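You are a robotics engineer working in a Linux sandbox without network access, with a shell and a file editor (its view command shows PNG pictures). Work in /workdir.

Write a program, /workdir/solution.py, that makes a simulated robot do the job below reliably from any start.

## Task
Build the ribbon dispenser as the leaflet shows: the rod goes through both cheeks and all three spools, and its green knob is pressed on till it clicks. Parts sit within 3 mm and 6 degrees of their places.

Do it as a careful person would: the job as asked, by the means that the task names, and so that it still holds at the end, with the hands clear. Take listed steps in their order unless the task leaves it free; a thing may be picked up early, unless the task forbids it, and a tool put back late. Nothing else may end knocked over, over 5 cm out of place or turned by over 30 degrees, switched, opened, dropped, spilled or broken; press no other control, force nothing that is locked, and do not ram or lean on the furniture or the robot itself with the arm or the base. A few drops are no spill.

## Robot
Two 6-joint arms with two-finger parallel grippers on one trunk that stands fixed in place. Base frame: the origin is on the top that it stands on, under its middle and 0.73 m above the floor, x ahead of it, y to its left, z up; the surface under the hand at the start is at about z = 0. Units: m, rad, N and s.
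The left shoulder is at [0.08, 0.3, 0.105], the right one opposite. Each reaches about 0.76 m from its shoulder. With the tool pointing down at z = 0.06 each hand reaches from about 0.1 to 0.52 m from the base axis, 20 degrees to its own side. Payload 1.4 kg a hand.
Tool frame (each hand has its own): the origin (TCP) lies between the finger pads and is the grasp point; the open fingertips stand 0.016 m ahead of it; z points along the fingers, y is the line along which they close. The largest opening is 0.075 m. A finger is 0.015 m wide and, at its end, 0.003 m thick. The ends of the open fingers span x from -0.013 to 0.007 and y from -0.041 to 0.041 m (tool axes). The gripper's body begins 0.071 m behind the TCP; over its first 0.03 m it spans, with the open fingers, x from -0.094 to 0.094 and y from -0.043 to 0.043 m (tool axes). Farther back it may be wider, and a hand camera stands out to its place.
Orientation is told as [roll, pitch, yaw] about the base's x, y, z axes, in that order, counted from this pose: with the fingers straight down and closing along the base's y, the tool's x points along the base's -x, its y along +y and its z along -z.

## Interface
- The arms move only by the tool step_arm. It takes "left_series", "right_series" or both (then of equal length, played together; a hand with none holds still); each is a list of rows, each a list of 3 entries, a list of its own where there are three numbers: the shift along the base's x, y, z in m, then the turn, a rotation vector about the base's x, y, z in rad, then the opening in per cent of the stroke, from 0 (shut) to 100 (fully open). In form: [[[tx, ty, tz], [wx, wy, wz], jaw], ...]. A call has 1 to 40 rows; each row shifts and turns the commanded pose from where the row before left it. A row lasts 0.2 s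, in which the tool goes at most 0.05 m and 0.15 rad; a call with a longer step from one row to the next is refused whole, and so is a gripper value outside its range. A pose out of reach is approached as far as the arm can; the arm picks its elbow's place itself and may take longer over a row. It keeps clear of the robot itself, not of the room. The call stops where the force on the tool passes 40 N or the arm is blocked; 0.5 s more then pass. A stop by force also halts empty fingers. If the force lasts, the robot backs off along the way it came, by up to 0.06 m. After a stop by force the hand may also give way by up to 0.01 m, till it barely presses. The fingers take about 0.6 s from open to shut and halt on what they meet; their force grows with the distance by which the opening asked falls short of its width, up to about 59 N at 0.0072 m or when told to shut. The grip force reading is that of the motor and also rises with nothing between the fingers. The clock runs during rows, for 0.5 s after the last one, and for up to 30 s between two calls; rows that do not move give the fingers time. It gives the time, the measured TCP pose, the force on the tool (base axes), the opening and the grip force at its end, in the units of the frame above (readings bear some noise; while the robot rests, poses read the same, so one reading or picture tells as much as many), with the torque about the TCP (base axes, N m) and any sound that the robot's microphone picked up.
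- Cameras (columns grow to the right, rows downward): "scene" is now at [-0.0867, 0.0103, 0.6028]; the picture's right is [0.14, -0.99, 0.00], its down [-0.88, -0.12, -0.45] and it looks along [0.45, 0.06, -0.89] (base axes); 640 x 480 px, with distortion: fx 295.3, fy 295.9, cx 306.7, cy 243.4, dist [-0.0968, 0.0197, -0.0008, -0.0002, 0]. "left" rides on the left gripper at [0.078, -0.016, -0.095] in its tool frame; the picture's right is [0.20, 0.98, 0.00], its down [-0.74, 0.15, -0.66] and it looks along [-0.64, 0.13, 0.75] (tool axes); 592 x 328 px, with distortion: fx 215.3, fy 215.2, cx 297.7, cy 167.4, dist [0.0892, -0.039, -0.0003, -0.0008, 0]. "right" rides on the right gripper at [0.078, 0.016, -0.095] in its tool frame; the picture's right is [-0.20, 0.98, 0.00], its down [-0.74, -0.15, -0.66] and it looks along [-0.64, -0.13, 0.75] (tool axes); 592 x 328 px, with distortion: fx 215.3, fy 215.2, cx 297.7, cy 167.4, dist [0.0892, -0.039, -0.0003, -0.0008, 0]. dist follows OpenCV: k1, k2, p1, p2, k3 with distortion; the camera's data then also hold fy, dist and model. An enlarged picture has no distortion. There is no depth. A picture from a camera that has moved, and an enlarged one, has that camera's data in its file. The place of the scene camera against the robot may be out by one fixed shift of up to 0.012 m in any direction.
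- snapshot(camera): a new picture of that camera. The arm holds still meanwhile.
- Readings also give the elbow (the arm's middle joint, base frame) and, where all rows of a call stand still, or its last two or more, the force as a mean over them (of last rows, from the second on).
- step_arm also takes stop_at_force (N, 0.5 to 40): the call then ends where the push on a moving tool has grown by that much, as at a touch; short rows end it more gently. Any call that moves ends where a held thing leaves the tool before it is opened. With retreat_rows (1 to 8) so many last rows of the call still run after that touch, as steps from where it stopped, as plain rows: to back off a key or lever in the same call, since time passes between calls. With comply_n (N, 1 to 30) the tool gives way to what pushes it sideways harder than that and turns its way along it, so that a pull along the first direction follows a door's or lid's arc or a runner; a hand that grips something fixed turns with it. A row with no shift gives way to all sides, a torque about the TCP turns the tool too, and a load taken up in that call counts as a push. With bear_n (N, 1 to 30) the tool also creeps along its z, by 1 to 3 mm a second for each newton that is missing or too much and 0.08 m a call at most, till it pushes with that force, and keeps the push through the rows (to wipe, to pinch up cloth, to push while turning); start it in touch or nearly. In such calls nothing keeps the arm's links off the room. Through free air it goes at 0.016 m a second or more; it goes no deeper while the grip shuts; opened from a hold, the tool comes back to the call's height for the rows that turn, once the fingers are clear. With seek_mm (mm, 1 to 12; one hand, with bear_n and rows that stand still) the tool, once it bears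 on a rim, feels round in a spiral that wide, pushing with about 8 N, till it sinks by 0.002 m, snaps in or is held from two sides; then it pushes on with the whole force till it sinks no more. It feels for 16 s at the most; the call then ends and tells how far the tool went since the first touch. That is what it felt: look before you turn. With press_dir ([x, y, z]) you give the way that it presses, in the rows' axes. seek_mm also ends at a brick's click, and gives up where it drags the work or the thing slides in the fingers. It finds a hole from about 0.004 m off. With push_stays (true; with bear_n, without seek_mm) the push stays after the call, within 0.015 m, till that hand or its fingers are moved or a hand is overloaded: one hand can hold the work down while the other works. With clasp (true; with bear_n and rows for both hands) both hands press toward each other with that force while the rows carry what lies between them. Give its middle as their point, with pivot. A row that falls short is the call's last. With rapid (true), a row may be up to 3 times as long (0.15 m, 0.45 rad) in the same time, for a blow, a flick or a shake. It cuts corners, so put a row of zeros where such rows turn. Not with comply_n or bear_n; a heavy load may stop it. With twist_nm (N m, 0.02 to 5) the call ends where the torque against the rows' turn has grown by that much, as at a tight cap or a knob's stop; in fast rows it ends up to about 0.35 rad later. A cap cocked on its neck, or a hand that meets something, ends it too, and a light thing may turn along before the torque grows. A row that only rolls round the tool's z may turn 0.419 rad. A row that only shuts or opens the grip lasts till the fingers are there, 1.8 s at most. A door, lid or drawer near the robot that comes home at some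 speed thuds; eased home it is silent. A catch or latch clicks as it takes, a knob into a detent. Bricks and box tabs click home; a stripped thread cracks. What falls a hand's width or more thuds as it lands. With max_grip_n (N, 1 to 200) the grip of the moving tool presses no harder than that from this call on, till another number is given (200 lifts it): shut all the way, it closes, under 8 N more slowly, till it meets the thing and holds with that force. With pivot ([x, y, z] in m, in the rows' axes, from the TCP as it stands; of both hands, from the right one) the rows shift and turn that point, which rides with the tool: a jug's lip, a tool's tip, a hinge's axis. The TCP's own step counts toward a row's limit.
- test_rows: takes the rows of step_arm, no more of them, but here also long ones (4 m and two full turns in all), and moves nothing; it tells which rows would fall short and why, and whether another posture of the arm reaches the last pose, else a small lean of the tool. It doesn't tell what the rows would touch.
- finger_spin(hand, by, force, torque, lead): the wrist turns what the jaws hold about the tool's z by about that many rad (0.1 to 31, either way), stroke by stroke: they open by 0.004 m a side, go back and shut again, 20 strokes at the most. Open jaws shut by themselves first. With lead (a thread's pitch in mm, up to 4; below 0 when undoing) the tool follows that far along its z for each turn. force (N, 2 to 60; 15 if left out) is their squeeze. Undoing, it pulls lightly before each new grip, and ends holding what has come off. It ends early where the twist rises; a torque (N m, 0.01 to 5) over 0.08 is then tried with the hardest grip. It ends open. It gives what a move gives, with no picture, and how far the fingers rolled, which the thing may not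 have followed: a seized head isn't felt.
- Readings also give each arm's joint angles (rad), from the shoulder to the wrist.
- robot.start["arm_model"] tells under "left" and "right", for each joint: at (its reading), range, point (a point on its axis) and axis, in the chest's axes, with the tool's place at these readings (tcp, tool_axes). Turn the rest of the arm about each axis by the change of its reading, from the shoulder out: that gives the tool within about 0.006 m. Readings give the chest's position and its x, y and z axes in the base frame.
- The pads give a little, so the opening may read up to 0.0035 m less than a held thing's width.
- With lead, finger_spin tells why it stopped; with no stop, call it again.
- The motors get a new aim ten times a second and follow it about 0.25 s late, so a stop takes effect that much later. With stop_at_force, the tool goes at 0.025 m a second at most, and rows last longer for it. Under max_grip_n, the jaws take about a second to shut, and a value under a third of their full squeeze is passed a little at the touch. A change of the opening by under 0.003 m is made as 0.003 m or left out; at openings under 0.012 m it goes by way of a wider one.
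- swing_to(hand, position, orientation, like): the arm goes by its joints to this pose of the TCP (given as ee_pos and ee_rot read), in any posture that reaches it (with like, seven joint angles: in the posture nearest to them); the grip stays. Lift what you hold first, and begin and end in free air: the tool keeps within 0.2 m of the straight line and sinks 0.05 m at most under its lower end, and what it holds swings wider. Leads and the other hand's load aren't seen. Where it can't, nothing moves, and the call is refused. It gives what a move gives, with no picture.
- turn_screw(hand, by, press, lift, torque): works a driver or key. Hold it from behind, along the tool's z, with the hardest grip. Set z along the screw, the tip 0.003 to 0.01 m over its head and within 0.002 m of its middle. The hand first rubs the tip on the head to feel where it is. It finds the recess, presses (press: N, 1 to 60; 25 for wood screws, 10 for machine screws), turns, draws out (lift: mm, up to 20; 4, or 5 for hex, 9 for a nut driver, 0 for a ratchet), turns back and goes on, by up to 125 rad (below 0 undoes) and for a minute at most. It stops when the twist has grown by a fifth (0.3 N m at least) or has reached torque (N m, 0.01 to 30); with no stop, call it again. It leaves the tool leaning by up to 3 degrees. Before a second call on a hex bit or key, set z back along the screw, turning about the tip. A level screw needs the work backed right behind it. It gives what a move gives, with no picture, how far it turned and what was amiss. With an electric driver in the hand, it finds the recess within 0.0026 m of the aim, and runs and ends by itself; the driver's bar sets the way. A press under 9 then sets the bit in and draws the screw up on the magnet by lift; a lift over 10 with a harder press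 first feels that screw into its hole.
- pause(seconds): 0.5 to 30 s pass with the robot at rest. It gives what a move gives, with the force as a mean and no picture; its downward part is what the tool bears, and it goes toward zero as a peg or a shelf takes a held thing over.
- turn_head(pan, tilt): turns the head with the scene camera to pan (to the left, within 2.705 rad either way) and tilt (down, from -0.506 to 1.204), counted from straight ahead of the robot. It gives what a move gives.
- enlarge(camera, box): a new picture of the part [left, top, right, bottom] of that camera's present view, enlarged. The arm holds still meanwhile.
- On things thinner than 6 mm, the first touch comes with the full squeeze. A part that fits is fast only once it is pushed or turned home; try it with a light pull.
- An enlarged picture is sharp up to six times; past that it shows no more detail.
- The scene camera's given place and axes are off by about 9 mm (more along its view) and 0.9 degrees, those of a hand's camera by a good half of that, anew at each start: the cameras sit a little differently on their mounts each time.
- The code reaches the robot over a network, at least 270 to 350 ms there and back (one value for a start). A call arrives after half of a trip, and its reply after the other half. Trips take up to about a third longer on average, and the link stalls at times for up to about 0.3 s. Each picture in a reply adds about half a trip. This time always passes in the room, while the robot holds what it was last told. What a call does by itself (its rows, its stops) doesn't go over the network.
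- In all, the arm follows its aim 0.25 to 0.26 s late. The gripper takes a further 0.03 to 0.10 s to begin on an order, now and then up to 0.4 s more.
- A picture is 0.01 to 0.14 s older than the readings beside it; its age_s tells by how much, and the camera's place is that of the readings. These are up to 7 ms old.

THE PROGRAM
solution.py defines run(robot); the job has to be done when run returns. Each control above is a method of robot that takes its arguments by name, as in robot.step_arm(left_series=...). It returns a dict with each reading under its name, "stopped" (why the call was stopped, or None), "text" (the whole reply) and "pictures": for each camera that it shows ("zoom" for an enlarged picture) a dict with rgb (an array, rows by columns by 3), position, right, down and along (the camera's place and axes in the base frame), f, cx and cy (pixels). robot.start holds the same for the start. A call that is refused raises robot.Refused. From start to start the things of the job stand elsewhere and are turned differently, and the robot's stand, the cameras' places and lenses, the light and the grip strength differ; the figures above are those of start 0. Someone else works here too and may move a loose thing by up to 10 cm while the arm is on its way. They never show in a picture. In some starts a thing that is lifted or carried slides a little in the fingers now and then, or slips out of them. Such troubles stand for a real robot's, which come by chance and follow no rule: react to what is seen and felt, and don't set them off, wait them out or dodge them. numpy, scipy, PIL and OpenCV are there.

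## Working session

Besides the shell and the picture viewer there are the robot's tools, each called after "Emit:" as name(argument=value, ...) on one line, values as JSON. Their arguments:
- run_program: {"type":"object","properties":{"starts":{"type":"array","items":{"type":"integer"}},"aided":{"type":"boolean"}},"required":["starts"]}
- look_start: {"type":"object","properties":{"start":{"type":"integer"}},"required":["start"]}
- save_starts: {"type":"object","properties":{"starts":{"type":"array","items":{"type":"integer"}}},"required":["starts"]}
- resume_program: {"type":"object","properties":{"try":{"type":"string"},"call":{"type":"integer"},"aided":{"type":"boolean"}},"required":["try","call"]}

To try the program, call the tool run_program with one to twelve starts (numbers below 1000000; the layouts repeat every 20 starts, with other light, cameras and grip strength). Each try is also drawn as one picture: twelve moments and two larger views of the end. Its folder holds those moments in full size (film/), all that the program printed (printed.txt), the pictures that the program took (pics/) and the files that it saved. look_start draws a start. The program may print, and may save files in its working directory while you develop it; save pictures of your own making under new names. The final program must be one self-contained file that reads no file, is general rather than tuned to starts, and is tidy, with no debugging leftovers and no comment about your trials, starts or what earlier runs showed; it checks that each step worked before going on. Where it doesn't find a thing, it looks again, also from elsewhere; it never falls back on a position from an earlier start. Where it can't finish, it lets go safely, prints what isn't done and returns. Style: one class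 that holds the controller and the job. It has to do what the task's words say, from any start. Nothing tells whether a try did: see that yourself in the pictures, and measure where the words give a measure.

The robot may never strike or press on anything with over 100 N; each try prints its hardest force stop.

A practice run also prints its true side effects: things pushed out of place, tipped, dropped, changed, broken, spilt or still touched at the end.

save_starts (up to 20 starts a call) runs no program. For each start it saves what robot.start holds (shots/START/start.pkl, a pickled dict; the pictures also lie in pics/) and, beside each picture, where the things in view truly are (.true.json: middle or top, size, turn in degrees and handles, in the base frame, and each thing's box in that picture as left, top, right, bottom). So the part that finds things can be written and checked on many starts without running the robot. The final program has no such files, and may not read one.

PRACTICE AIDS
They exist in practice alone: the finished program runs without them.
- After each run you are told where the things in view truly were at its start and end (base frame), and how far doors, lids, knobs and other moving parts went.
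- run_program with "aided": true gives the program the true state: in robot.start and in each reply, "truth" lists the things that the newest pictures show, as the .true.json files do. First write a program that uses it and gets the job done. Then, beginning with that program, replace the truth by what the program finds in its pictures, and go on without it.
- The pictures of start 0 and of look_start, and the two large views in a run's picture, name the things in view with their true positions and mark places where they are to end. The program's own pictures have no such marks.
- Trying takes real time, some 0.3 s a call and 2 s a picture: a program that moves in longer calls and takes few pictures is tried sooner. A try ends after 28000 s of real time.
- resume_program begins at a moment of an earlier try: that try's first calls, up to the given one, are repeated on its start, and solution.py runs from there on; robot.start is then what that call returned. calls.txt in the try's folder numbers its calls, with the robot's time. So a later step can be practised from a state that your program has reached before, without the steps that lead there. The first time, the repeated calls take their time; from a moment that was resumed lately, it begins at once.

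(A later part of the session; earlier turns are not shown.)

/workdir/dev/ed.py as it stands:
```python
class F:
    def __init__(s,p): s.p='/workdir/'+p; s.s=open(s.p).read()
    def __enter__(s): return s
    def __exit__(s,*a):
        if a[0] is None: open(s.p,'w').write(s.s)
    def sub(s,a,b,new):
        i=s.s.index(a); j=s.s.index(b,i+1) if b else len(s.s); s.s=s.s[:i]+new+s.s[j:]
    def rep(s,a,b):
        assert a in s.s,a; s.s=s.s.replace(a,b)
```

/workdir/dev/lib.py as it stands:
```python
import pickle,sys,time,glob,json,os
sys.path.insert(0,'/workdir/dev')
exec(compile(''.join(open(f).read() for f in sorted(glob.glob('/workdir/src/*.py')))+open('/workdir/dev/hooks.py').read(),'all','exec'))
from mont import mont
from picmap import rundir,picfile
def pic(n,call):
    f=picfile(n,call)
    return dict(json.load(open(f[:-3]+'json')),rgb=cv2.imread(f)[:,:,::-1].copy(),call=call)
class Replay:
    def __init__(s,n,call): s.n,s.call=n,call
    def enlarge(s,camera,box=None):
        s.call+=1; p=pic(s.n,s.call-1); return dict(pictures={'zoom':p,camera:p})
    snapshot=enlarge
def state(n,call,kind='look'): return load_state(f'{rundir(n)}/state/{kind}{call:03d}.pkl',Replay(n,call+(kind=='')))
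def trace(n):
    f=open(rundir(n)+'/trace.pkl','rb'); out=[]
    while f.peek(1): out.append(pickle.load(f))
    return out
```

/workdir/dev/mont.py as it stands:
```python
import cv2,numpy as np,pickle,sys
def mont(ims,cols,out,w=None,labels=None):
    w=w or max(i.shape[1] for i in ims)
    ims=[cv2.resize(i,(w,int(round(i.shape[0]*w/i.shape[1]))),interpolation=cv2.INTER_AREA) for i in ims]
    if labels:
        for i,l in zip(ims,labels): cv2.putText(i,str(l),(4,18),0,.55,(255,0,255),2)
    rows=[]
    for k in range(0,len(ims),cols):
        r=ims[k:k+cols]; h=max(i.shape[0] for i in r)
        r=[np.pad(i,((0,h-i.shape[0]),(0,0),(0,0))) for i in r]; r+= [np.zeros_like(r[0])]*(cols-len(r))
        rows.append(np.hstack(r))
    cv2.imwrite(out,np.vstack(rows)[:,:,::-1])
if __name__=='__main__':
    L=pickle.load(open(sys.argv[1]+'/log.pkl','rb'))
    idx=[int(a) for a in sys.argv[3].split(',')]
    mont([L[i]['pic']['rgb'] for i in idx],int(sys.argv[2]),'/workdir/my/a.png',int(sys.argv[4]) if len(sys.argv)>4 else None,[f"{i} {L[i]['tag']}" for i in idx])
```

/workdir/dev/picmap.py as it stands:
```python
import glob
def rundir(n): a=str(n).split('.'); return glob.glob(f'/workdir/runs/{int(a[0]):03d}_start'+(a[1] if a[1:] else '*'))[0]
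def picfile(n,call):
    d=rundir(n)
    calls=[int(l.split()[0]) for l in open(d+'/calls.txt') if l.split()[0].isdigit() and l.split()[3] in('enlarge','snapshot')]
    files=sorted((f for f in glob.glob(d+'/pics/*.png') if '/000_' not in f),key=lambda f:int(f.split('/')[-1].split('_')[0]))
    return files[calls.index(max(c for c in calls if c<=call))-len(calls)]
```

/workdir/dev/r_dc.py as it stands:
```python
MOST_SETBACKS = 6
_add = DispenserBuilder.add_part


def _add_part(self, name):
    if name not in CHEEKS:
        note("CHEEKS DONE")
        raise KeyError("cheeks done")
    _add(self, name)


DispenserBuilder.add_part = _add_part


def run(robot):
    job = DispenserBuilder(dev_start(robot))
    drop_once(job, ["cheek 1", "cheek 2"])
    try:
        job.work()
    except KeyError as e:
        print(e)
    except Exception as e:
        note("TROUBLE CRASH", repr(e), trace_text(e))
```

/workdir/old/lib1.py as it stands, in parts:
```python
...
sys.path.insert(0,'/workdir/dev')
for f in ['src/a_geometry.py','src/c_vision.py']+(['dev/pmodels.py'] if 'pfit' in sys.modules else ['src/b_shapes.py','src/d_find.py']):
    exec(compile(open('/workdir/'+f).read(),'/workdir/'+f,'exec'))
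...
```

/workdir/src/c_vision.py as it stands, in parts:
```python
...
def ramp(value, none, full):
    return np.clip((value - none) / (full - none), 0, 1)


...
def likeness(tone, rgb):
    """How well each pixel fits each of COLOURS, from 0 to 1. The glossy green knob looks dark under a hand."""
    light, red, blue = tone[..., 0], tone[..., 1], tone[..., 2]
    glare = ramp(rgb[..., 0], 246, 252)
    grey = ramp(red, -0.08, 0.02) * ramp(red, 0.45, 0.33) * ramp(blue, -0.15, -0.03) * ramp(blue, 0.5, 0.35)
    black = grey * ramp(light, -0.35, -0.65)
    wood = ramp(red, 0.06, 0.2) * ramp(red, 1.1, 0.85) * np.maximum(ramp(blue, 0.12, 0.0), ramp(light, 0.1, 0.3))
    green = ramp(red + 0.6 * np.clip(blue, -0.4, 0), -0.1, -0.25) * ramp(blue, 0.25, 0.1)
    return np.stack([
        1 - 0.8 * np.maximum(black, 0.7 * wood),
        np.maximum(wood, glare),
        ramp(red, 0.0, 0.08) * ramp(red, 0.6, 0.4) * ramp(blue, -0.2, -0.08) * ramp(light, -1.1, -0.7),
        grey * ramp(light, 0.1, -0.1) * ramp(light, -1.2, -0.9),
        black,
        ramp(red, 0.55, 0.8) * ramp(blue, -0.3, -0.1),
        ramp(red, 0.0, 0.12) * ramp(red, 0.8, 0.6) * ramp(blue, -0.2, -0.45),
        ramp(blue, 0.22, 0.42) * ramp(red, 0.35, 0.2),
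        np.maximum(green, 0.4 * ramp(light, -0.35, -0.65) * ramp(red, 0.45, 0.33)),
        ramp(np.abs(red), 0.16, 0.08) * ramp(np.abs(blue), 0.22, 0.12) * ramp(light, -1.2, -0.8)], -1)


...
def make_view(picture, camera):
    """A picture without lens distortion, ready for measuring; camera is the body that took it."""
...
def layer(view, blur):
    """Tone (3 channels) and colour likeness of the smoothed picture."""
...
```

View /workdir/my/a.png

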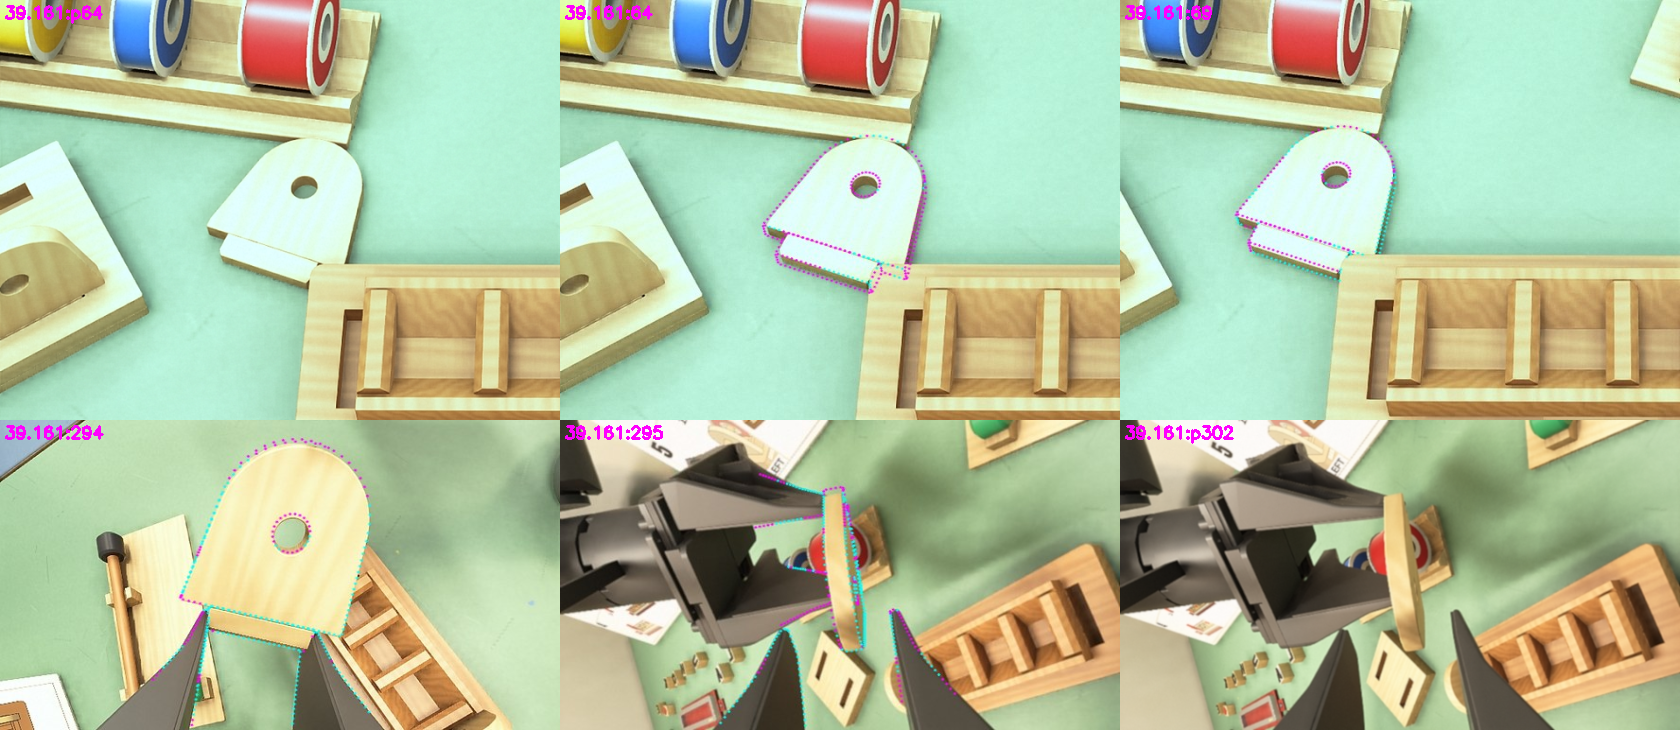

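```bash
cd /workdir && export OMP_NUM_THREADS=1 && cat > dev/t61.py <<'E'
from lib import *
j=state('39.161',76,''); cam=j.cameras['scene']
v=make_view(pic('39.161',64),cam); print(cam.table,v.table)
t,l=layer(v,.7)
for x,y in [(345,250),(330,200),(500,200),(230,220),(100,300),(600,320),(300,400)]: print(v.rgb[y,x],t[y,x],l[y,x])
mont([np.uint8(np.repeat(l[...,k:k+1],3,2)*255) for k in (0,1,9)],3) if 0 else cv2.imwrite('my/a.png',cv2.resize(np.hstack([np.uint8(l[...,k]*255) for k in (0,1,9)]),None,fx=.6,fy=.6))
E
python3 dev/t61.py
```

```text
Traceback (most recent call last):
  File "/workdir/dev/t61.py", line 2, in <module>
    j=state('39.161',76,''); cam=j.cameras['scene']
  File "/workdir/dev/lib.py", line 14, in state
    def state(n,call,kind='look'): return load_state(f'{rundir(n)}/state/{kind}{call:03d}.pkl',Replay(n,call+(kind=='')))
                                          ~~~~~~~~~~^^^^^^^^^^^^^^^^^^^^^^^^^^^^^^^^^^^^^^^^^^^^^^^^^^^^^^^^^^^^^^^^^^^^^
  File "all", line 2103, in load_state
FileNotFoundError: [Errno 2] No such file or directory: '/workdir/runs/039_start161/state/076.pkl'
```

View /workdir/my/a.png

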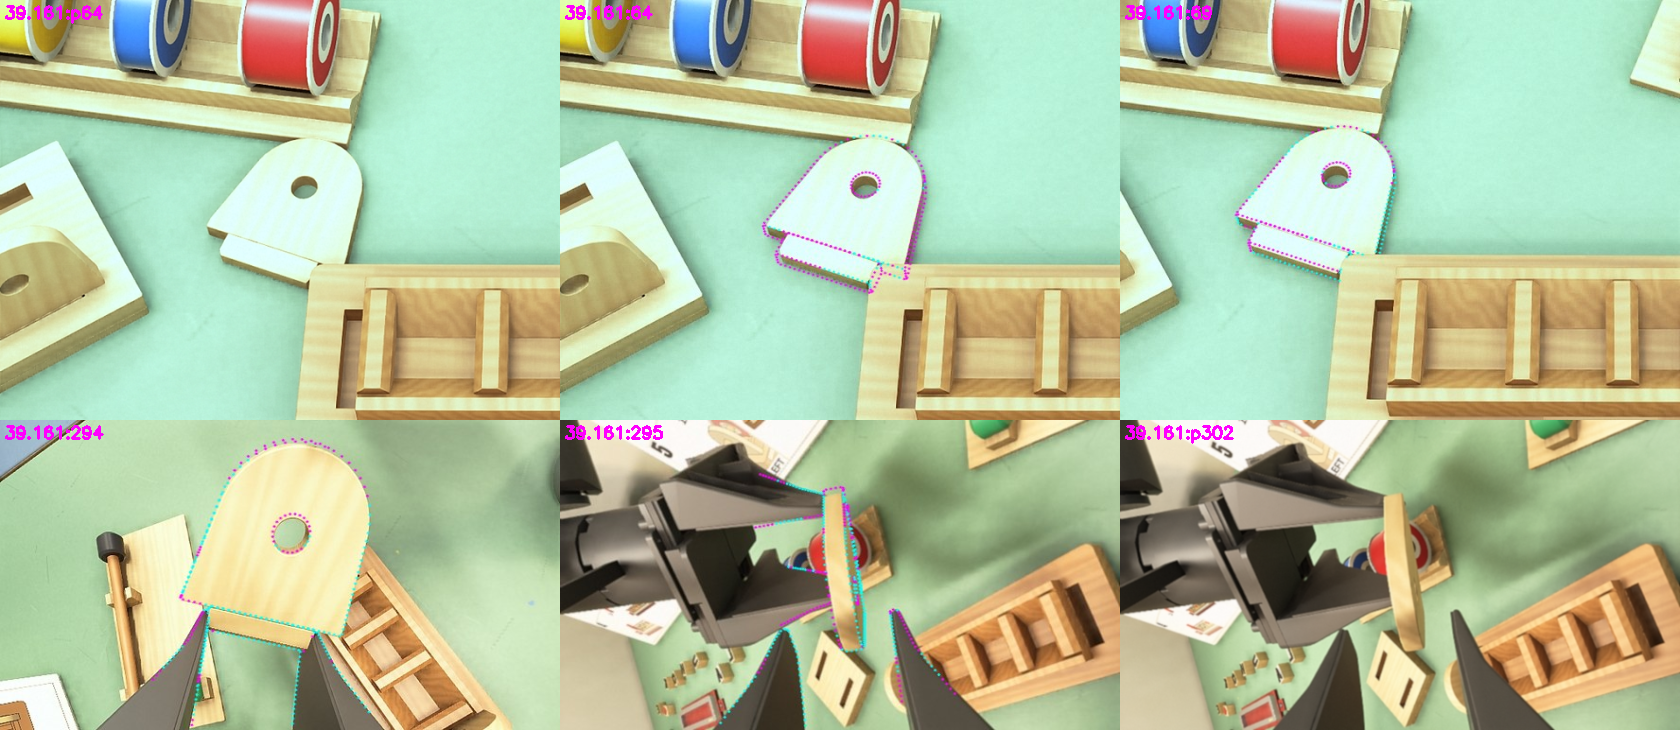

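```bash
cd /workdir && export OMP_NUM_THREADS=1 && sed -i 's/,76,/,48,/' dev/t61.py && python3 dev/t61.py
```

```text
[ 5.25 -0.33 -0.18] [ 5.51 -0.28 -0.12]
[225 255 250] [0.07 0.16 0.1 ] [0.95 0.1  1.   0.17 0.   0.   0.   0.   0.   0.  ]
[224 253 245] [0.06 0.16 0.09] [0.88 0.21 1.   0.19 0.   0.   0.   0.   0.   0.  ]
[182 243 218] [0.02 0.   0.01] [1.   0.   0.02 0.31 0.   0.   0.   0.   0.   1.  ]
[180 237 210] [-0.    0.01  0.  ] [1.   0.   0.14 0.47 0.   0.   0.   0.   0.   1.  ]
[185 176 118] [-0.28  0.33 -0.26] [0.44 1.   0.   0.   0.   0.   0.23 0.   0.   0.  ]
[225 231 176] [-0.03  0.25 -0.15] [0.44 1.   0.45 0.02 0.   0.   0.   0.   0.   0.  ]
[175 230 202] [-0.03  0.02 -0.01] [1.   0.   0.19 0.63 0.   0.   0.   0.   0.   1.  ]
```

```bash
cd /workdir && export OMP_NUM_THREADS=1 && PYTHONPATH=dev python3 - <<'E'
from ed import F
with F('src/c_vision.py') as f:
    f.rep('glare = ramp(rgb[..., 0], 246, 252)','glare = np.maximum(ramp(rgb[..., 0], 246, 252), ramp(rgb[..., 1], 235, 248) * ramp(red, 0.05, 0.12))')
E
python3 dev/build.py dev/r_dc.py; (python3 dev/t53.py 39.161:0 | cut -c1-150 > my/a.txt &) ; python3 dev/t53.py 39.165:1 | cut -c1-150; cat my/a.txt; head -30 dev/bench.py
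```

```text
2186 lines
== 39.165 1 125 cheek 2
   lock spool rest [1014, 1012]
  fit s125 spool rest:99 red:80(-1.0 0.4 -0.1) yellow:68(-1.6 -0.2 -0.1) blue:94(-0.8 -0.0 -0.1)
   lock cheek 2 [70, 69, 69, 68, 66, 43]
   lock cheek 2 [27, 26, 26, 26, 20, 10]
   seats cheek 2 [ 0.16 -0.16]
   loose cheek 2 [ 0.51 -0.51 -0.51  0.5   0.49  0.36  0.36  0.35]
  fit s129 c2:56(-4.5 -0.5 1.9 y8.3 t96) 0.5065134273808718
   loose cheek 2 [ 0.41  0.4  -0.39 -0.39 -0.38  0.38  0.38  0.37]
  fit s130 c2:58(-5.6 -0.5 2.4 y9.8 t96) 0.4051794381490065
   loose cheek 2 [ 0.43  0.42 -0.42  0.42 -0.42 -0.42 -0.42  0.31]
  fit s131 c2:57(-5.6 -0.4 2.6 y11.8 t96) 0.4259910383569101
   loose cheek 2 [-0.25 -0.25  0.25  0.25  0.25  0.25 -0.25 -0.25]
  fit s132 c2:25(-27.2 15.2 26.8 y14.1 t96) 0.25373658040559505
   loose cheek 2 [-0.3  -0.28 -0.26  0.26  0.26  0.26  0.25 -0.21]
  fit s133 c2:25(-18.8 -7.3 28.7 y37.1 t96) 0.29598272111138246
   loose cheek 2 [ 0.4   0.4   0.4  -0.4  -0.39 -0.39 -0.39  0.33]
  fit s134 c2:58(-5.6 -0.3 2.4 y10.3 t96) 0.4006541829055952
   loose cheek 2 [-0.42 -0.41  0.39  0.37  0.37  0.36 -0.36  0.36]
  fit s135 c2:37(-1.9 -6.6 20.4 y9.2 t96) 0.42043961182011735
FOUND cheek 2 scene 0.51 None [228.33 149.03  16.79] [-0.94 -0.35 -0.02] (-4.5 -0.5 1.9 y8.3 t96)
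    70s
== 39.161 0 60 cheek 1
   lock spool rest [847, 845]
  fit s60 spool rest:88(-0.5 -0.4 0.0 y-0.1) red:75(-0.8 -0.1 -0.1) yellow:70(-1.4 -0.2 0.0) blue:84(-1.2 0.4 -0.1)
   lock cheek 1 [43, 43, 43, 43, 43, 43]
   lock cheek 1 [60, 59, 20, 18, 17, 17]
   seats cheek 1 [-0.17  0.03]
   loose cheek 1 [ 0.63  0.59  0.59  0.59  0.59  0.59  0.59 -0.55]
  fit s64 c1:64(-2.0 -0.6 0.8 y30.4) 0.6259276258950196
FOUND cheek 1 scene 0.63 None [301.05 110.64   4.69] [-1.    0.03 -0.01] (-2.0 -0.6 0.8 y30.4)
    13s
from bv import *
import lib
DEV.quiet=True; lib.note=lambda *a:None
cases=[os.path.basename(f)[:-4] for f in sorted(glob.glob('/workdir/bench/*.pkl'))]
cases=[(n,)+case(n) for n in cases]; cases=[c for c in cases if c[2].camera.parent is not None and c[3][0].seen>.7]
def test(gaps=(12,7,4),reps=9,**k):
    ok=[]; t0=time.time(); rng=np.random.default_rng(1)
    for n,j,v,S,m in cases:
        true=m.local.copy(); pts=visible_edges(v,S[:1],j.scene(),3).points; p0=project(v,pts); r=0
        for i in range(reps):
            tw=rng.normal(size=6)*slack(7,2.5); m.local=m.expected=true@frame(tw[:3],rot(tw[3:]))
            search([v],S,j.scene(),m,m.slack,gaps,i); refine([v],S,j.scene(),free=[m])
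            r+=np.abs(project(v,pts)-p0).mean()<1
        m.local=true; ok.append(int(r))
    print(gaps,k,'%.2f'%(sum(ok)/reps/len(ok)),''.join(map(str,ok)),'%.2fs'%((time.time()-t0)/reps/len(ok)),flush=True)
for a in sys.argv[1:]: eval('test(%s)'%a)
```

Emit:
run_program(starts=[160,162,163,164,166,167,168,170,171,172], aided=true)

```text
start 160: the program ran to its end; ended at 479 s after 222 calls; force stops 0; side effects: none; picture: runs/040_start160/film.png
truly, at the start (base frame, m): dispenser base middle [0.227, -0.079, 0.018], turned 2.0 degrees; red ribbon spool middle [0.356, 0.065, 0.036], turned 90.0 degrees; yellow ribbon spool middle [0.357, 0.181, 0.036], turned 90.0 degrees; blue ribbon spool middle [0.357, 0.125, 0.036], turned 90.0 degrees; dispenser cheek middle [0.073, 0.086, 0.037], turned 31.0 degrees; dispenser cheek middle [0.117, 0.113, 0.037], turned 31.0 degrees; dispenser rod middle [0.279, -0.241, 0.023], turned -53.0 degrees; end knob middle [0.198, -0.208, 0.022], turned 130.0 degrees; letter l type block middle [0.27, 0.269, 0.012], turned -75.0 degrees; letter a type block middle [0.247, 0.338, 0.012], turned -71.0 degrees; dispenser leaflet middle [0.531, -0.163, 0.133], turned -88.0 degrees; rod rest middle [0.257, -0.253, 0.012], turned -56.0 degrees; letter u type block middle [0.292, 0.44, 0.012], turned -157.0 degrees; spool rest middle [0.357, 0.121, 0.009], turned -90.0 degrees; lock wedge middle [0.18, 0.265, 0.011], turned -77.0 degrees; letter t type block middle [0.167, 0.334, 0.012], turned -96.0 degrees
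truly, at the end (base frame, m): dispenser base middle [0.218, 0.023, 0.018], turned -89.0 degrees; red ribbon spool middle [0.356, 0.065, 0.036], turned 90.0 degrees; yellow ribbon spool middle [0.357, 0.181, 0.036], turned 90.0 degrees; blue ribbon spool middle [0.357, 0.125, 0.036], turned 90.0 degrees; dispenser cheek middle [0.03, 0.065, 0.011], turned -141.0 degrees; dispenser cheek middle [0.217, 0.089, 0.04], turned -90.0 degrees; dispenser rod middle [0.279, -0.241, 0.023], turned -53.0 degrees; end knob middle [0.198, -0.208, 0.022], turned 130.0 degrees; letter a type block middle [0.247, 0.338, 0.012], turned -71.0 degrees; letter t type block middle [0.167, 0.334, 0.012], turned -96.0 degrees; letter u type block middle [0.292, 0.44, 0.012], turned -157.0 degrees; lock wedge middle [0.18, 0.265, 0.011], turned -77.0 degrees; letter l type block middle [0.27, 0.269, 0.012], turned -75.0 degrees; letter h type block middle [0.293, 0.53, 0.012], turned -93.0 degrees; rod rest middle [0.257, -0.253, 0.012], turned -56.0 degrees; type leaflet middle [0.506, 0.559, 0.133], turned -87.0 degrees
Setback: the cheek 1 has left the hand.
Setback: the cheek 2 has left the hand.
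Setback: the right hand did not get to its place.
Setback: the cheek 2 is out of reach.
Setback: the cheek 2 is out of reach.
Setback: the cheek 2 is out of reach.
Not done: cheek 2, red, yellow, blue, rod, knob.

start 162: the program ran to its end; ended at 368 s after 185 calls; force stops 0; side effects: none; picture: runs/040_start162/film.png
truly, at the start (base frame, m): dispenser base middle [0.239, 0.089, 0.018], turned 20.0 degrees; red ribbon spool middle [0.387, 0.17, 0.036], turned 92.0 degrees; yellow ribbon spool middle [0.383, 0.286, 0.036], turned 92.0 degrees; blue ribbon spool middle [0.385, 0.23, 0.036], turned 92.0 degrees; dispenser cheek middle [0.242, 0.229, 0.037], turned 22.0 degrees; dispenser cheek middle [0.29, 0.249, 0.037], turned 22.0 degrees; dispenser rod middle [0.338, -0.146, 0.023], turned -94.0 degrees; end knob middle [0.299, -0.067, 0.022], turned 89.0 degrees; spool rest middle [0.385, 0.226, 0.009], turned -88.0 degrees; letter l type block middle [0.331, 0.414, 0.012], turned -77.0 degrees; slotted rack middle [0.266, 0.239, 0.008], turned -68.0 degrees; rod rest middle [0.314, -0.14, 0.012], turned -98.0 degrees; letter a type block middle [0.309, 0.483, 0.012], turned -73.0 degrees; dispenser leaflet middle [0.556, 0.045, 0.133], turned -86.0 degrees; letter u type block middle [0.357, 0.584, 0.012], turned -159.0 degrees; letter h type block middle [0.36, 0.674, 0.012], turned -95.0 degrees
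truly, at the end (base frame, m): dispenser base middle [0.216, 0.021, 0.018], turned -90.0 degrees; red ribbon spool middle [0.387, 0.17, 0.036], turned 92.0 degrees; yellow ribbon spool middle [0.383, 0.286, 0.036], turned 92.0 degrees; blue ribbon spool middle [0.385, 0.23, 0.036], turned 92.0 degrees; dispenser cheek middle [0.216, -0.046, 0.04], turned 90.0 degrees; dispenser cheek middle [0.216, 0.086, 0.04], turned 90.0 degrees; dispenser rod middle [0.338, -0.146, 0.023], turned -94.0 degrees; end knob middle [0.299, -0.067, 0.022], turned 89.0 degrees; lock wedge middle [0.241, 0.412, 0.011], turned -79.0 degrees; letter t type block middle [0.229, 0.481, 0.012], turned -98.0 degrees; letter l type block middle [0.331, 0.414, 0.012], turned -77.0 degrees; letter a type block middle [0.309, 0.483, 0.012], turned -73.0 degrees; slotted rack middle [0.266, 0.239, 0.008], turned -68.0 degrees; letter u type block middle [0.357, 0.584, 0.012], turned -159.0 degrees; spool rest middle [0.385, 0.226, 0.009], turned -88.0 degrees; rod rest middle [0.314, -0.14, 0.012], turned -98.0 degrees
Setback: the cheek 1 has left the hand.
Setback: the cheek 2 has left the hand.
'cheeks done'

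start 163: the program ran to its end; ended at 503 s after 229 calls; force stops 0; side effects: none; picture: runs/040_start163/film.png
truly, at the start (base frame, m): dispenser base middle [0.186, 0.002, 0.018], turned 51.0 degrees; red ribbon spool middle [0.328, 0.166, 0.036], turned 83.0 degrees; yellow ribbon spool middle [0.342, 0.281, 0.036], turned 83.0 degrees; blue ribbon spool middle [0.335, 0.225, 0.036], turned 83.0 degrees; dispenser cheek middle [0.157, 0.181, 0.037], turned 4.0 degrees; dispenser cheek middle [0.209, 0.185, 0.037], turned 4.0 degrees; dispenser rod middle [0.383, -0.165, 0.023], turned -76.0 degrees; end knob middle [0.322, -0.102, 0.022], turned 107.0 degrees; spool rest middle [0.335, 0.221, 0.009], turned -97.0 degrees; rod rest middle [0.358, -0.167, 0.012], turned -79.0 degrees; letter l type block middle [0.263, 0.394, 0.012], turned -75.0 degrees; letter a type block middle [0.239, 0.463, 0.012], turned -71.0 degrees; slotted rack middle [0.183, 0.183, 0.008], turned -86.0 degrees; dispenser leaflet middle [0.524, 0.041, 0.133], turned -85.0 degrees; letter t type block middle [0.159, 0.458, 0.012], turned -96.0 degrees; letter u type block middle [0.283, 0.566, 0.012], turned -157.0 degrees
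truly, at the end (base frame, m): dispenser base middle [0.219, 0.018, 0.018], turned -89.0 degrees; red ribbon spool middle [0.328, 0.166, 0.036], turned 83.0 degrees; yellow ribbon spool middle [0.342, 0.281, 0.036], turned 83.0 degrees; blue ribbon spool middle [0.335, 0.225, 0.036], turned 83.0 degrees; dispenser cheek middle [0.177, 0.231, 0.016], turned -86.0 degrees; dispenser cheek middle [0.219, 0.084, 0.04], turned -89.0 degrees; dispenser rod middle [0.383, -0.165, 0.023], turned -76.0 degrees; end knob middle [0.322, -0.102, 0.022], turned 107.0 degrees; lock wedge middle [0.173, 0.389, 0.011], turned -77.0 degrees; letter l type block middle [0.263, 0.394, 0.012], turned -75.0 degrees; letter a type block middle [0.239, 0.463, 0.012], turned -71.0 degrees; letter u type block middle [0.283, 0.566, 0.012], turned -157.0 degrees; spool rest middle [0.335, 0.221, 0.009], turned -97.0 degrees; slotted rack middle [0.191, 0.184, 0.008], turned -86.0 degrees; rod rest middle [0.358, -0.167, 0.012], turned -79.0 degrees; type leaflet middle [0.494, 0.689, 0.133], turned -87.0 degrees
Setback: the cheek 1 has left the hand.
Setback: the cheek 2 has left the hand.
Setback: the fingers missed the cheek 2.
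Setback: the left hand did not get to its place.
Setback: the cheek 2 is out of reach.
Setback: the cheek 2 is out of reach.
Not done: cheek 2, red, yellow, blue, rod, knob.

start 164: the program ran to its end; ended at 592 s after 254 calls; force stops 0; side effects: none; picture: runs/040_start164/film.png
truly, at the start (base frame, m): dispenser base middle [0.257, -0.007, 0.018], turned 53.0 degrees; red ribbon spool middle [0.4, 0.036, 0.036], turned 96.0 degrees; yellow ribbon spool middle [0.388, 0.151, 0.036], turned 96.0 degrees; blue ribbon spool middle [0.394, 0.095, 0.036], turned 96.0 degrees; dispenser cheek middle [0.222, 0.176, 0.037], turned 6.0 degrees; dispenser cheek middle [0.273, 0.181, 0.037], turned 6.0 degrees; dispenser rod middle [0.344, -0.237, 0.023], turned -66.0 degrees; end knob middle [0.273, -0.185, 0.022], turned 117.0 degrees; letter l type block middle [0.338, 0.296, 0.012], turned -74.0 degrees; letter a type block middle [0.313, 0.364, 0.012], turned -70.0 degrees; rod rest middle [0.319, -0.242, 0.012], turned -70.0 degrees; lock wedge middle [0.248, 0.289, 0.011], turned -76.0 degrees; letter t type block middle [0.233, 0.358, 0.012], turned -95.0 degrees; letter u type block middle [0.355, 0.467, 0.012], turned -156.0 degrees; slotted rack middle [0.248, 0.179, 0.008], turned -84.0 degrees; spool rest middle [0.394, 0.091, 0.009], turned -84.0 degrees
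truly, at the end (base frame, m): dispenser base middle [0.221, 0.017, 0.018], turned -91.0 degrees; red ribbon spool middle [0.4, 0.036, 0.036], turned 96.0 degrees; yellow ribbon spool middle [0.388, 0.151, 0.036], turned 96.0 degrees; blue ribbon spool middle [0.394, 0.095, 0.036], turned 96.0 degrees; dispenser cheek middle [0.166, 0.417, 0.025], turned 17.0 degrees; dispenser cheek middle [0.222, 0.083, 0.04], turned 89.0 degrees; dispenser rod middle [0.344, -0.237, 0.023], turned -66.0 degrees; end knob middle [0.273, -0.185, 0.022], turned 117.0 degrees; letter t type block middle [0.233, 0.358, 0.012], turned -95.0 degrees; letter a type block middle [0.313, 0.364, 0.012], turned -70.0 degrees; lock wedge middle [0.248, 0.289, 0.011], turned -76.0 degrees; letter u type block middle [0.355, 0.467, 0.012], turned -156.0 degrees; letter l type block middle [0.338, 0.296, 0.012], turned -74.0 degrees; letter h type block middle [0.353, 0.557, 0.012], turned -92.0 degrees; rod rest middle [0.319, -0.242, 0.012], turned -70.0 degrees; slotted rack middle [0.248, 0.179, 0.008], turned -83.0 degrees
Setback: the cheek 1 has left the hand.
Setback: the cheek 2 has left the hand.
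Setback: the spool rest is not where it was.
Setback: the fingers missed the cheek 2.
Setback: the fingers missed the cheek 2.
Setback: the fingers missed the cheek 2.
Not done: cheek 2, red, yellow, blue, rod, knob.

start 166: the program ran to its end; ended at 429 s after 236 calls; force stops 0; side effects: none; picture: runs/040_start166/film.png
truly, at the start (base frame, m): dispenser base middle [0.266, 0.013, 0.018], turned 106.0 degrees; red ribbon spool middle [0.411, 0.036, 0.036], turned 93.0 degrees; yellow ribbon spool middle [0.405, 0.151, 0.036], turned 93.0 degrees; blue ribbon spool middle [0.408, 0.096, 0.036], turned 93.0 degrees; dispenser cheek middle [0.211, 0.186, 0.037], turned 4.0 degrees; dispenser cheek middle [0.263, 0.19, 0.037], turned 4.0 degrees; dispenser rod middle [0.426, -0.195, 0.023], turned -52.0 degrees; end knob middle [0.345, -0.163, 0.022], turned 131.0 degrees; letter l type block middle [0.337, 0.364, 0.012], turned -73.0 degrees; rod rest middle [0.404, -0.207, 0.012], turned -56.0 degrees; lock wedge middle [0.248, 0.357, 0.011], turned -75.0 degrees; letter a type block middle [0.312, 0.432, 0.012], turned -69.0 degrees; slotted rack middle [0.237, 0.188, 0.008], turned -86.0 degrees; spool rest middle [0.408, 0.092, 0.009], turned -87.0 degrees; letter u type block middle [0.353, 0.536, 0.012], turned -155.0 degrees; dispenser leaflet middle [0.601, -0.056, 0.133], turned -87.0 degrees
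truly, at the end (base frame, m): dispenser base middle [0.216, 0.018, 0.018], turned -91.0 degrees; red ribbon spool middle [0.411, 0.036, 0.036], turned 93.0 degrees; yellow ribbon spool middle [0.405, 0.151, 0.036], turned 93.0 degrees; blue ribbon spool middle [0.408, 0.096, 0.036], turned 93.0 degrees; dispenser cheek middle [0.152, 0.143, 0.004], turned 4.0 degrees; dispenser cheek middle [0.216, 0.084, 0.04], turned 90.0 degrees; dispenser rod middle [0.426, -0.195, 0.023], turned -52.0 degrees; end knob middle [0.345, -0.163, 0.022], turned 131.0 degrees; letter t type block middle [0.232, 0.426, 0.012], turned -94.0 degrees; lock wedge middle [0.248, 0.357, 0.011], turned -75.0 degrees; letter a type block middle [0.312, 0.432, 0.012], turned -69.0 degrees; letter l type block middle [0.337, 0.364, 0.012], turned -73.0 degrees; letter u type block middle [0.353, 0.536, 0.012], turned -155.0 degrees; slotted rack middle [0.236, 0.188, 0.008], turned -86.0 degrees; letter h type block middle [0.35, 0.626, 0.012], turned -91.0 degrees; rod rest middle [0.404, -0.207, 0.012], turned -56.0 degrees
Setback: the cheek 1 has left the hand.
Setback: the cheek 2 has left the hand.
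Setback: the left hand did not get to its place.
Setback: the left hand did not get to its place.
Setback: the left hand did not get to its place.
Setback: the left hand did not get to its place.
Not done: cheek 2, red, yellow, blue, rod, knob.

start 167: the program ran to its end; ended at 388 s after 185 calls; force stops 0; side effects: none; picture: runs/040_start167/film.png
truly, at the start (base frame, m): dispenser base middle [0.212, -0.048, 0.018], turned -112.0 degrees; red ribbon spool middle [0.334, -0.041, 0.036], turned 81.0 degrees; yellow ribbon spool middle [0.351, 0.074, 0.036], turned 81.0 degrees; blue ribbon spool middle [0.343, 0.018, 0.036], turned 81.0 degrees; dispenser cheek middle [0.122, 0.134, 0.037], turned -15.0 degrees; dispenser cheek middle [0.172, 0.12, 0.037], turned -15.0 degrees; dispenser rod middle [0.23, -0.34, 0.023], turned -105.0 degrees; end knob middle [0.207, -0.255, 0.022], turned 78.0 degrees; letter a type block middle [0.299, 0.311, 0.012], turned -79.0 degrees; letter l type block middle [0.312, 0.24, 0.012], turned -83.0 degrees; rod rest middle [0.207, -0.329, 0.012], turned -109.0 degrees; letter u type block middle [0.358, 0.406, 0.012], turned -165.0 degrees; letter t type block middle [0.219, 0.319, 0.012], turned -104.0 degrees; lock wedge middle [0.223, 0.248, 0.011], turned -85.0 degrees; letter h type block middle [0.372, 0.495, 0.012], turned -101.0 degrees; type leaflet middle [0.586, 0.495, 0.133], turned -95.0 degrees
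truly, at the end (base frame, m): dispenser base middle [0.239, 0.023, 0.018], turned -95.0 degrees; red ribbon spool middle [0.334, -0.041, 0.036], turned 81.0 degrees; yellow ribbon spool middle [0.351, 0.074, 0.036], turned 81.0 degrees; blue ribbon spool middle [0.343, 0.018, 0.036], turned 81.0 degrees; dispenser cheek middle [0.132, 0.127, 0.047], turned 0.0 degrees; dispenser cheek middle [0.172, 0.121, 0.037], turned -15.0 degrees; dispenser rod middle [0.23, -0.34, 0.023], turned -105.0 degrees; end knob middle [0.207, -0.255, 0.022], turned 78.0 degrees; letter t type block middle [0.219, 0.319, 0.012], turned -104.0 degrees; rod rest middle [0.207, -0.329, 0.012], turned -109.0 degrees; letter a type block middle [0.299, 0.311, 0.012], turned -79.0 degrees; letter u type block middle [0.358, 0.406, 0.012], turned -165.0 degrees; lock wedge middle [0.223, 0.248, 0.011], turned -85.0 degrees; letter h type block middle [0.372, 0.495, 0.012], turned -101.0 degrees; letter l type block middle [0.312, 0.24, 0.012], turned -83.0 degrees; slotted rack middle [0.147, 0.127, 0.008], turned -105.0 degrees
Setback: the cheek 1 has left the hand.
Setback: the cheek 1 is not where it was.
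Setback: the spool rest is not where it was.
Setback: the right hand did not get to its place.
Setback: the right hand did not get to its place.
Setback: the left hand did not get to its place.
Not done: cheek 1, cheek 2, red, yellow, blue, rod, knob.

start 168: the program ran to its end; ended at 495 s after 237 calls; force stops 0; side effects: none; picture: runs/040_start168/film.png
truly, at the start (base frame, m): dispenser base middle [0.192, -0.125, 0.018], turned -30.0 degrees; red ribbon spool middle [0.342, 0.111, 0.036], turned 98.0 degrees; yellow ribbon spool middle [0.325, 0.226, 0.036], turned 98.0 degrees; blue ribbon spool middle [0.333, 0.17, 0.036], turned 98.0 degrees; dispenser cheek middle [0.121, 0.074, 0.037], turned 23.0 degrees; dispenser cheek middle [0.169, 0.094, 0.037], turned 23.0 degrees; dispenser rod middle [0.4, -0.203, 0.023], turned -74.0 degrees; end knob middle [0.337, -0.143, 0.022], turned 109.0 degrees; letter l type block middle [0.289, 0.281, 0.012], turned -73.0 degrees; rod rest middle [0.375, -0.206, 0.012], turned -78.0 degrees; letter a type block middle [0.262, 0.349, 0.012], turned -69.0 degrees; spool rest middle [0.334, 0.166, 0.009], turned -82.0 degrees; letter u type block middle [0.302, 0.453, 0.012], turned -155.0 degrees; lock wedge middle [0.199, 0.272, 0.011], turned -75.0 degrees; letter t type block middle [0.182, 0.341, 0.012], turned -94.0 degrees; letter h type block middle [0.299, 0.543, 0.012], turned -91.0 degrees
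truly, at the end (base frame, m): dispenser base middle [0.246, 0.02, 0.018], turned -90.0 degrees; red ribbon spool middle [0.342, 0.111, 0.036], turned 98.0 degrees; yellow ribbon spool middle [0.325, 0.226, 0.036], turned 98.0 degrees; blue ribbon spool middle [0.333, 0.17, 0.036], turned 98.0 degrees; dispenser cheek middle [0.091, -0.028, 0.025], turned -99.0 degrees; dispenser cheek middle [0.246, 0.086, 0.04], turned -90.0 degrees; dispenser rod middle [0.4, -0.203, 0.023], turned -74.0 degrees; end knob middle [0.337, -0.143, 0.022], turned 109.0 degrees; letter t type block middle [0.182, 0.341, 0.012], turned -94.0 degrees; letter a type block middle [0.262, 0.349, 0.012], turned -69.0 degrees; letter u type block middle [0.302, 0.453, 0.012], turned -155.0 degrees; lock wedge middle [0.199, 0.272, 0.011], turned -75.0 degrees; letter l type block middle [0.289, 0.281, 0.012], turned -73.0 degrees; letter h type block middle [0.299, 0.543, 0.012], turned -91.0 degrees; rod rest middle [0.375, -0.206, 0.012], turned -78.0 degrees; spool rest middle [0.334, 0.166, 0.009], turned -82.0 degrees
Setback: the base has left the hand.
Setback: the right hand did not get to its place.
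Setback: the right hand did not get to its place.
Setback: the cheek 1 has left the hand.
Setback: the cheek 2 has left the hand.
Setback: the cheek 2 is out of reach.
Not done: cheek 2, red, yellow, blue, rod, knob.

start 170: the program ran to its end; ended at 363 s after 182 calls; force stops 0; side effects: none; picture: runs/040_start170/film.png
truly, at the start (base frame, m): dispenser base middle [0.185, -0.059, 0.018], turned 41.0 degrees; red ribbon spool middle [0.402, 0.218, 0.036], turned 86.0 degrees; yellow ribbon spool middle [0.411, 0.334, 0.036], turned 86.0 degrees; blue ribbon spool middle [0.407, 0.278, 0.036], turned 86.0 degrees; dispenser cheek middle [0.253, 0.166, 0.037], turned -33.0 degrees; dispenser cheek middle [0.296, 0.137, 0.037], turned -33.0 degrees; dispenser rod middle [0.419, -0.204, 0.023], turned -93.0 degrees; end knob middle [0.379, -0.126, 0.022], turned 90.0 degrees; spool rest middle [0.406, 0.274, 0.009], turned -94.0 degrees; letter l type block middle [0.39, 0.392, 0.012], turned -84.0 degrees; rod rest middle [0.395, -0.198, 0.012], turned -97.0 degrees; lock wedge middle [0.3, 0.401, 0.011], turned -86.0 degrees; letter a type block middle [0.377, 0.464, 0.012], turned -80.0 degrees; slotted rack middle [0.275, 0.151, 0.008], turned -123.0 degrees; letter t type block middle [0.297, 0.472, 0.012], turned -105.0 degrees; letter u type block middle [0.436, 0.559, 0.012], turned -166.0 degrees
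truly, at the end (base frame, m): dispenser base middle [0.212, 0.006, 0.018], turned -90.0 degrees; red ribbon spool middle [0.402, 0.218, 0.036], turned 86.0 degrees; yellow ribbon spool middle [0.411, 0.334, 0.036], turned 86.0 degrees; blue ribbon spool middle [0.407, 0.278, 0.036], turned 86.0 degrees; dispenser cheek middle [0.212, 0.072, 0.04], turned 90.0 degrees; dispenser cheek middle [0.211, -0.06, 0.04], turned -90.0 degrees; dispenser rod middle [0.419, -0.204, 0.023], turned -93.0 degrees; end knob middle [0.379, -0.126, 0.022], turned 90.0 degrees; lock wedge middle [0.3, 0.401, 0.011], turned -86.0 degrees; letter t type block middle [0.297, 0.472, 0.012], turned -105.0 degrees; letter a type block middle [0.377, 0.464, 0.012], turned -80.0 degrees; letter l type block middle [0.39, 0.392, 0.012], turned -84.0 degrees; spool rest middle [0.406, 0.274, 0.009], turned -94.0 degrees; letter u type block middle [0.436, 0.559, 0.012], turned -166.0 degrees; slotted rack middle [0.275, 0.151, 0.008], turned -123.0 degrees; rod rest middle [0.395, -0.198, 0.012], turned -97.0 degrees
Setback: the cheek 1 has left the hand.
Setback: the cheek 2 has left the hand.
'cheeks done'

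start 171: the program ran to its end; ended at 419 s after 189 calls; force stops 0; side effects: none; picture: runs/040_start171/film.png
truly, at the start (base frame, m): dispenser base middle [0.108, 0.113, 0.018], turned 4.0 degrees; red ribbon spool middle [0.386, 0.244, 0.036], turned 87.0 degrees; yellow ribbon spool middle [0.391, 0.36, 0.036], turned 87.0 degrees; blue ribbon spool middle [0.388, 0.304, 0.036], turned 87.0 degrees; dispenser cheek middle [0.24, 0.297, 0.037], turned -26.0 degrees; dispenser cheek middle [0.287, 0.275, 0.037], turned -26.0 degrees; dispenser rod middle [0.429, -0.054, 0.023], turned -69.0 degrees; end knob middle [0.36, 0.001, 0.022], turned 114.0 degrees; spool rest middle [0.388, 0.3, 0.009], turned -93.0 degrees; slotted rack middle [0.263, 0.286, 0.008], turned -116.0 degrees; letter l type block middle [0.338, 0.435, 0.012], turned -74.0 degrees; lock wedge middle [0.249, 0.428, 0.011], turned -76.0 degrees; letter a type block middle [0.313, 0.503, 0.012], turned -70.0 degrees; dispenser leaflet middle [0.584, 0.121, 0.133], turned -88.0 degrees; rod rest middle [0.404, -0.058, 0.012], turned -72.0 degrees; letter t type block middle [0.233, 0.497, 0.012], turned -95.0 degrees
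truly, at the end (base frame, m): dispenser base middle [0.219, 0.016, 0.018], turned -90.0 degrees; red ribbon spool middle [0.386, 0.244, 0.036], turned -96.0 degrees; yellow ribbon spool middle [0.391, 0.36, 0.036], turned 177.0 degrees; blue ribbon spool middle [0.389, 0.304, 0.036], turned -2.0 degrees; dispenser cheek middle [0.219, 0.082, 0.04], turned -90.0 degrees; dispenser cheek middle [0.219, -0.05, 0.04], turned 90.0 degrees; dispenser rod middle [0.429, -0.054, 0.023], turned -69.0 degrees; end knob middle [0.36, 0.001, 0.022], turned 114.0 degrees; lock wedge middle [0.249, 0.428, 0.011], turned -76.0 degrees; letter t type block middle [0.233, 0.497, 0.012], turned -95.0 degrees; letter l type block middle [0.338, 0.435, 0.012], turned -74.0 degrees; letter a type block middle [0.313, 0.503, 0.012], turned -70.0 degrees; slotted rack middle [0.263, 0.286, 0.008], turned -117.0 degrees; spool rest middle [0.388, 0.3, 0.009], turned -92.0 degrees; letter u type block middle [0.356, 0.607, 0.012], turned -156.0 degrees; letter h type block middle [0.354, 0.697, 0.012], turned -92.0 degrees
Setback: the cheek 1 has left the hand.
Setback: the cheek 2 has left the hand.
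'cheeks done'

start 172: the program ran to its end; ended at 343 s after 188 calls; force stops 0; side effects: none; picture: runs/040_start172/film.png
truly, at the start (base frame, m): dispenser base middle [0.254, 0.055, 0.018], turned 64.0 degrees; red ribbon spool middle [0.395, 0.176, 0.036], turned 86.0 degrees; yellow ribbon spool middle [0.404, 0.291, 0.036], turned 86.0 degrees; blue ribbon spool middle [0.4, 0.236, 0.036], turned 86.0 degrees; dispenser cheek middle [0.261, 0.217, 0.037], turned 26.0 degrees; dispenser cheek middle [0.308, 0.239, 0.037], turned 26.0 degrees; dispenser rod middle [0.318, -0.201, 0.023], turned -97.0 degrees; end knob middle [0.284, -0.12, 0.022], turned 86.0 degrees; spool rest middle [0.399, 0.232, 0.009], turned -94.0 degrees; letter l type block middle [0.386, 0.414, 0.012], turned -84.0 degrees; slotted rack middle [0.285, 0.228, 0.008], turned -64.0 degrees; lock wedge middle [0.296, 0.424, 0.011], turned -86.0 degrees; rod rest middle [0.294, -0.193, 0.012], turned -101.0 degrees; letter a type block middle [0.373, 0.486, 0.012], turned -80.0 degrees; letter t type block middle [0.293, 0.495, 0.012], turned -105.0 degrees; dispenser leaflet middle [0.588, 0.099, 0.133], turned -99.0 degrees
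truly, at the end (base frame, m): dispenser base middle [0.219, 0.019, 0.018], turned -90.0 degrees; red ribbon spool middle [0.395, 0.176, 0.036], turned 86.0 degrees; yellow ribbon spool middle [0.404, 0.291, 0.036], turned 86.0 degrees; blue ribbon spool middle [0.4, 0.236, 0.036], turned 86.0 degrees; dispenser cheek middle [0.161, 0.351, 0.004], turned -45.0 degrees; dispenser cheek middle [0.219, 0.085, 0.04], turned 90.0 degrees; dispenser rod middle [0.318, -0.201, 0.023], turned -97.0 degrees; end knob middle [0.284, -0.12, 0.022], turned 86.0 degrees; lock wedge middle [0.296, 0.424, 0.011], turned -86.0 degrees; letter t type block middle [0.293, 0.495, 0.012], turned -105.0 degrees; letter l type block middle [0.386, 0.414, 0.012], turned -84.0 degrees; letter a type block middle [0.373, 0.486, 0.012], turned -80.0 degrees; slotted rack middle [0.284, 0.228, 0.008], turned -64.0 degrees; rod rest middle [0.294, -0.193, 0.012], turned -101.0 degrees; spool rest middle [0.399, 0.232, 0.009], turned -94.0 degrees; letter u type block middle [0.433, 0.58, 0.012], turned -166.0 degrees
Setback: the cheek 1 has left the hand.
Setback: the cheek 2 has left the hand.
Setback: the cheek 2 is out of reach.
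Setback: the cheek 2 is out of reach.
Setback: the cheek 2 is out of reach.
Setback: the cheek 2 is out of reach.
Not done: cheek 2, red, yellow, blue, rod, knob.
```

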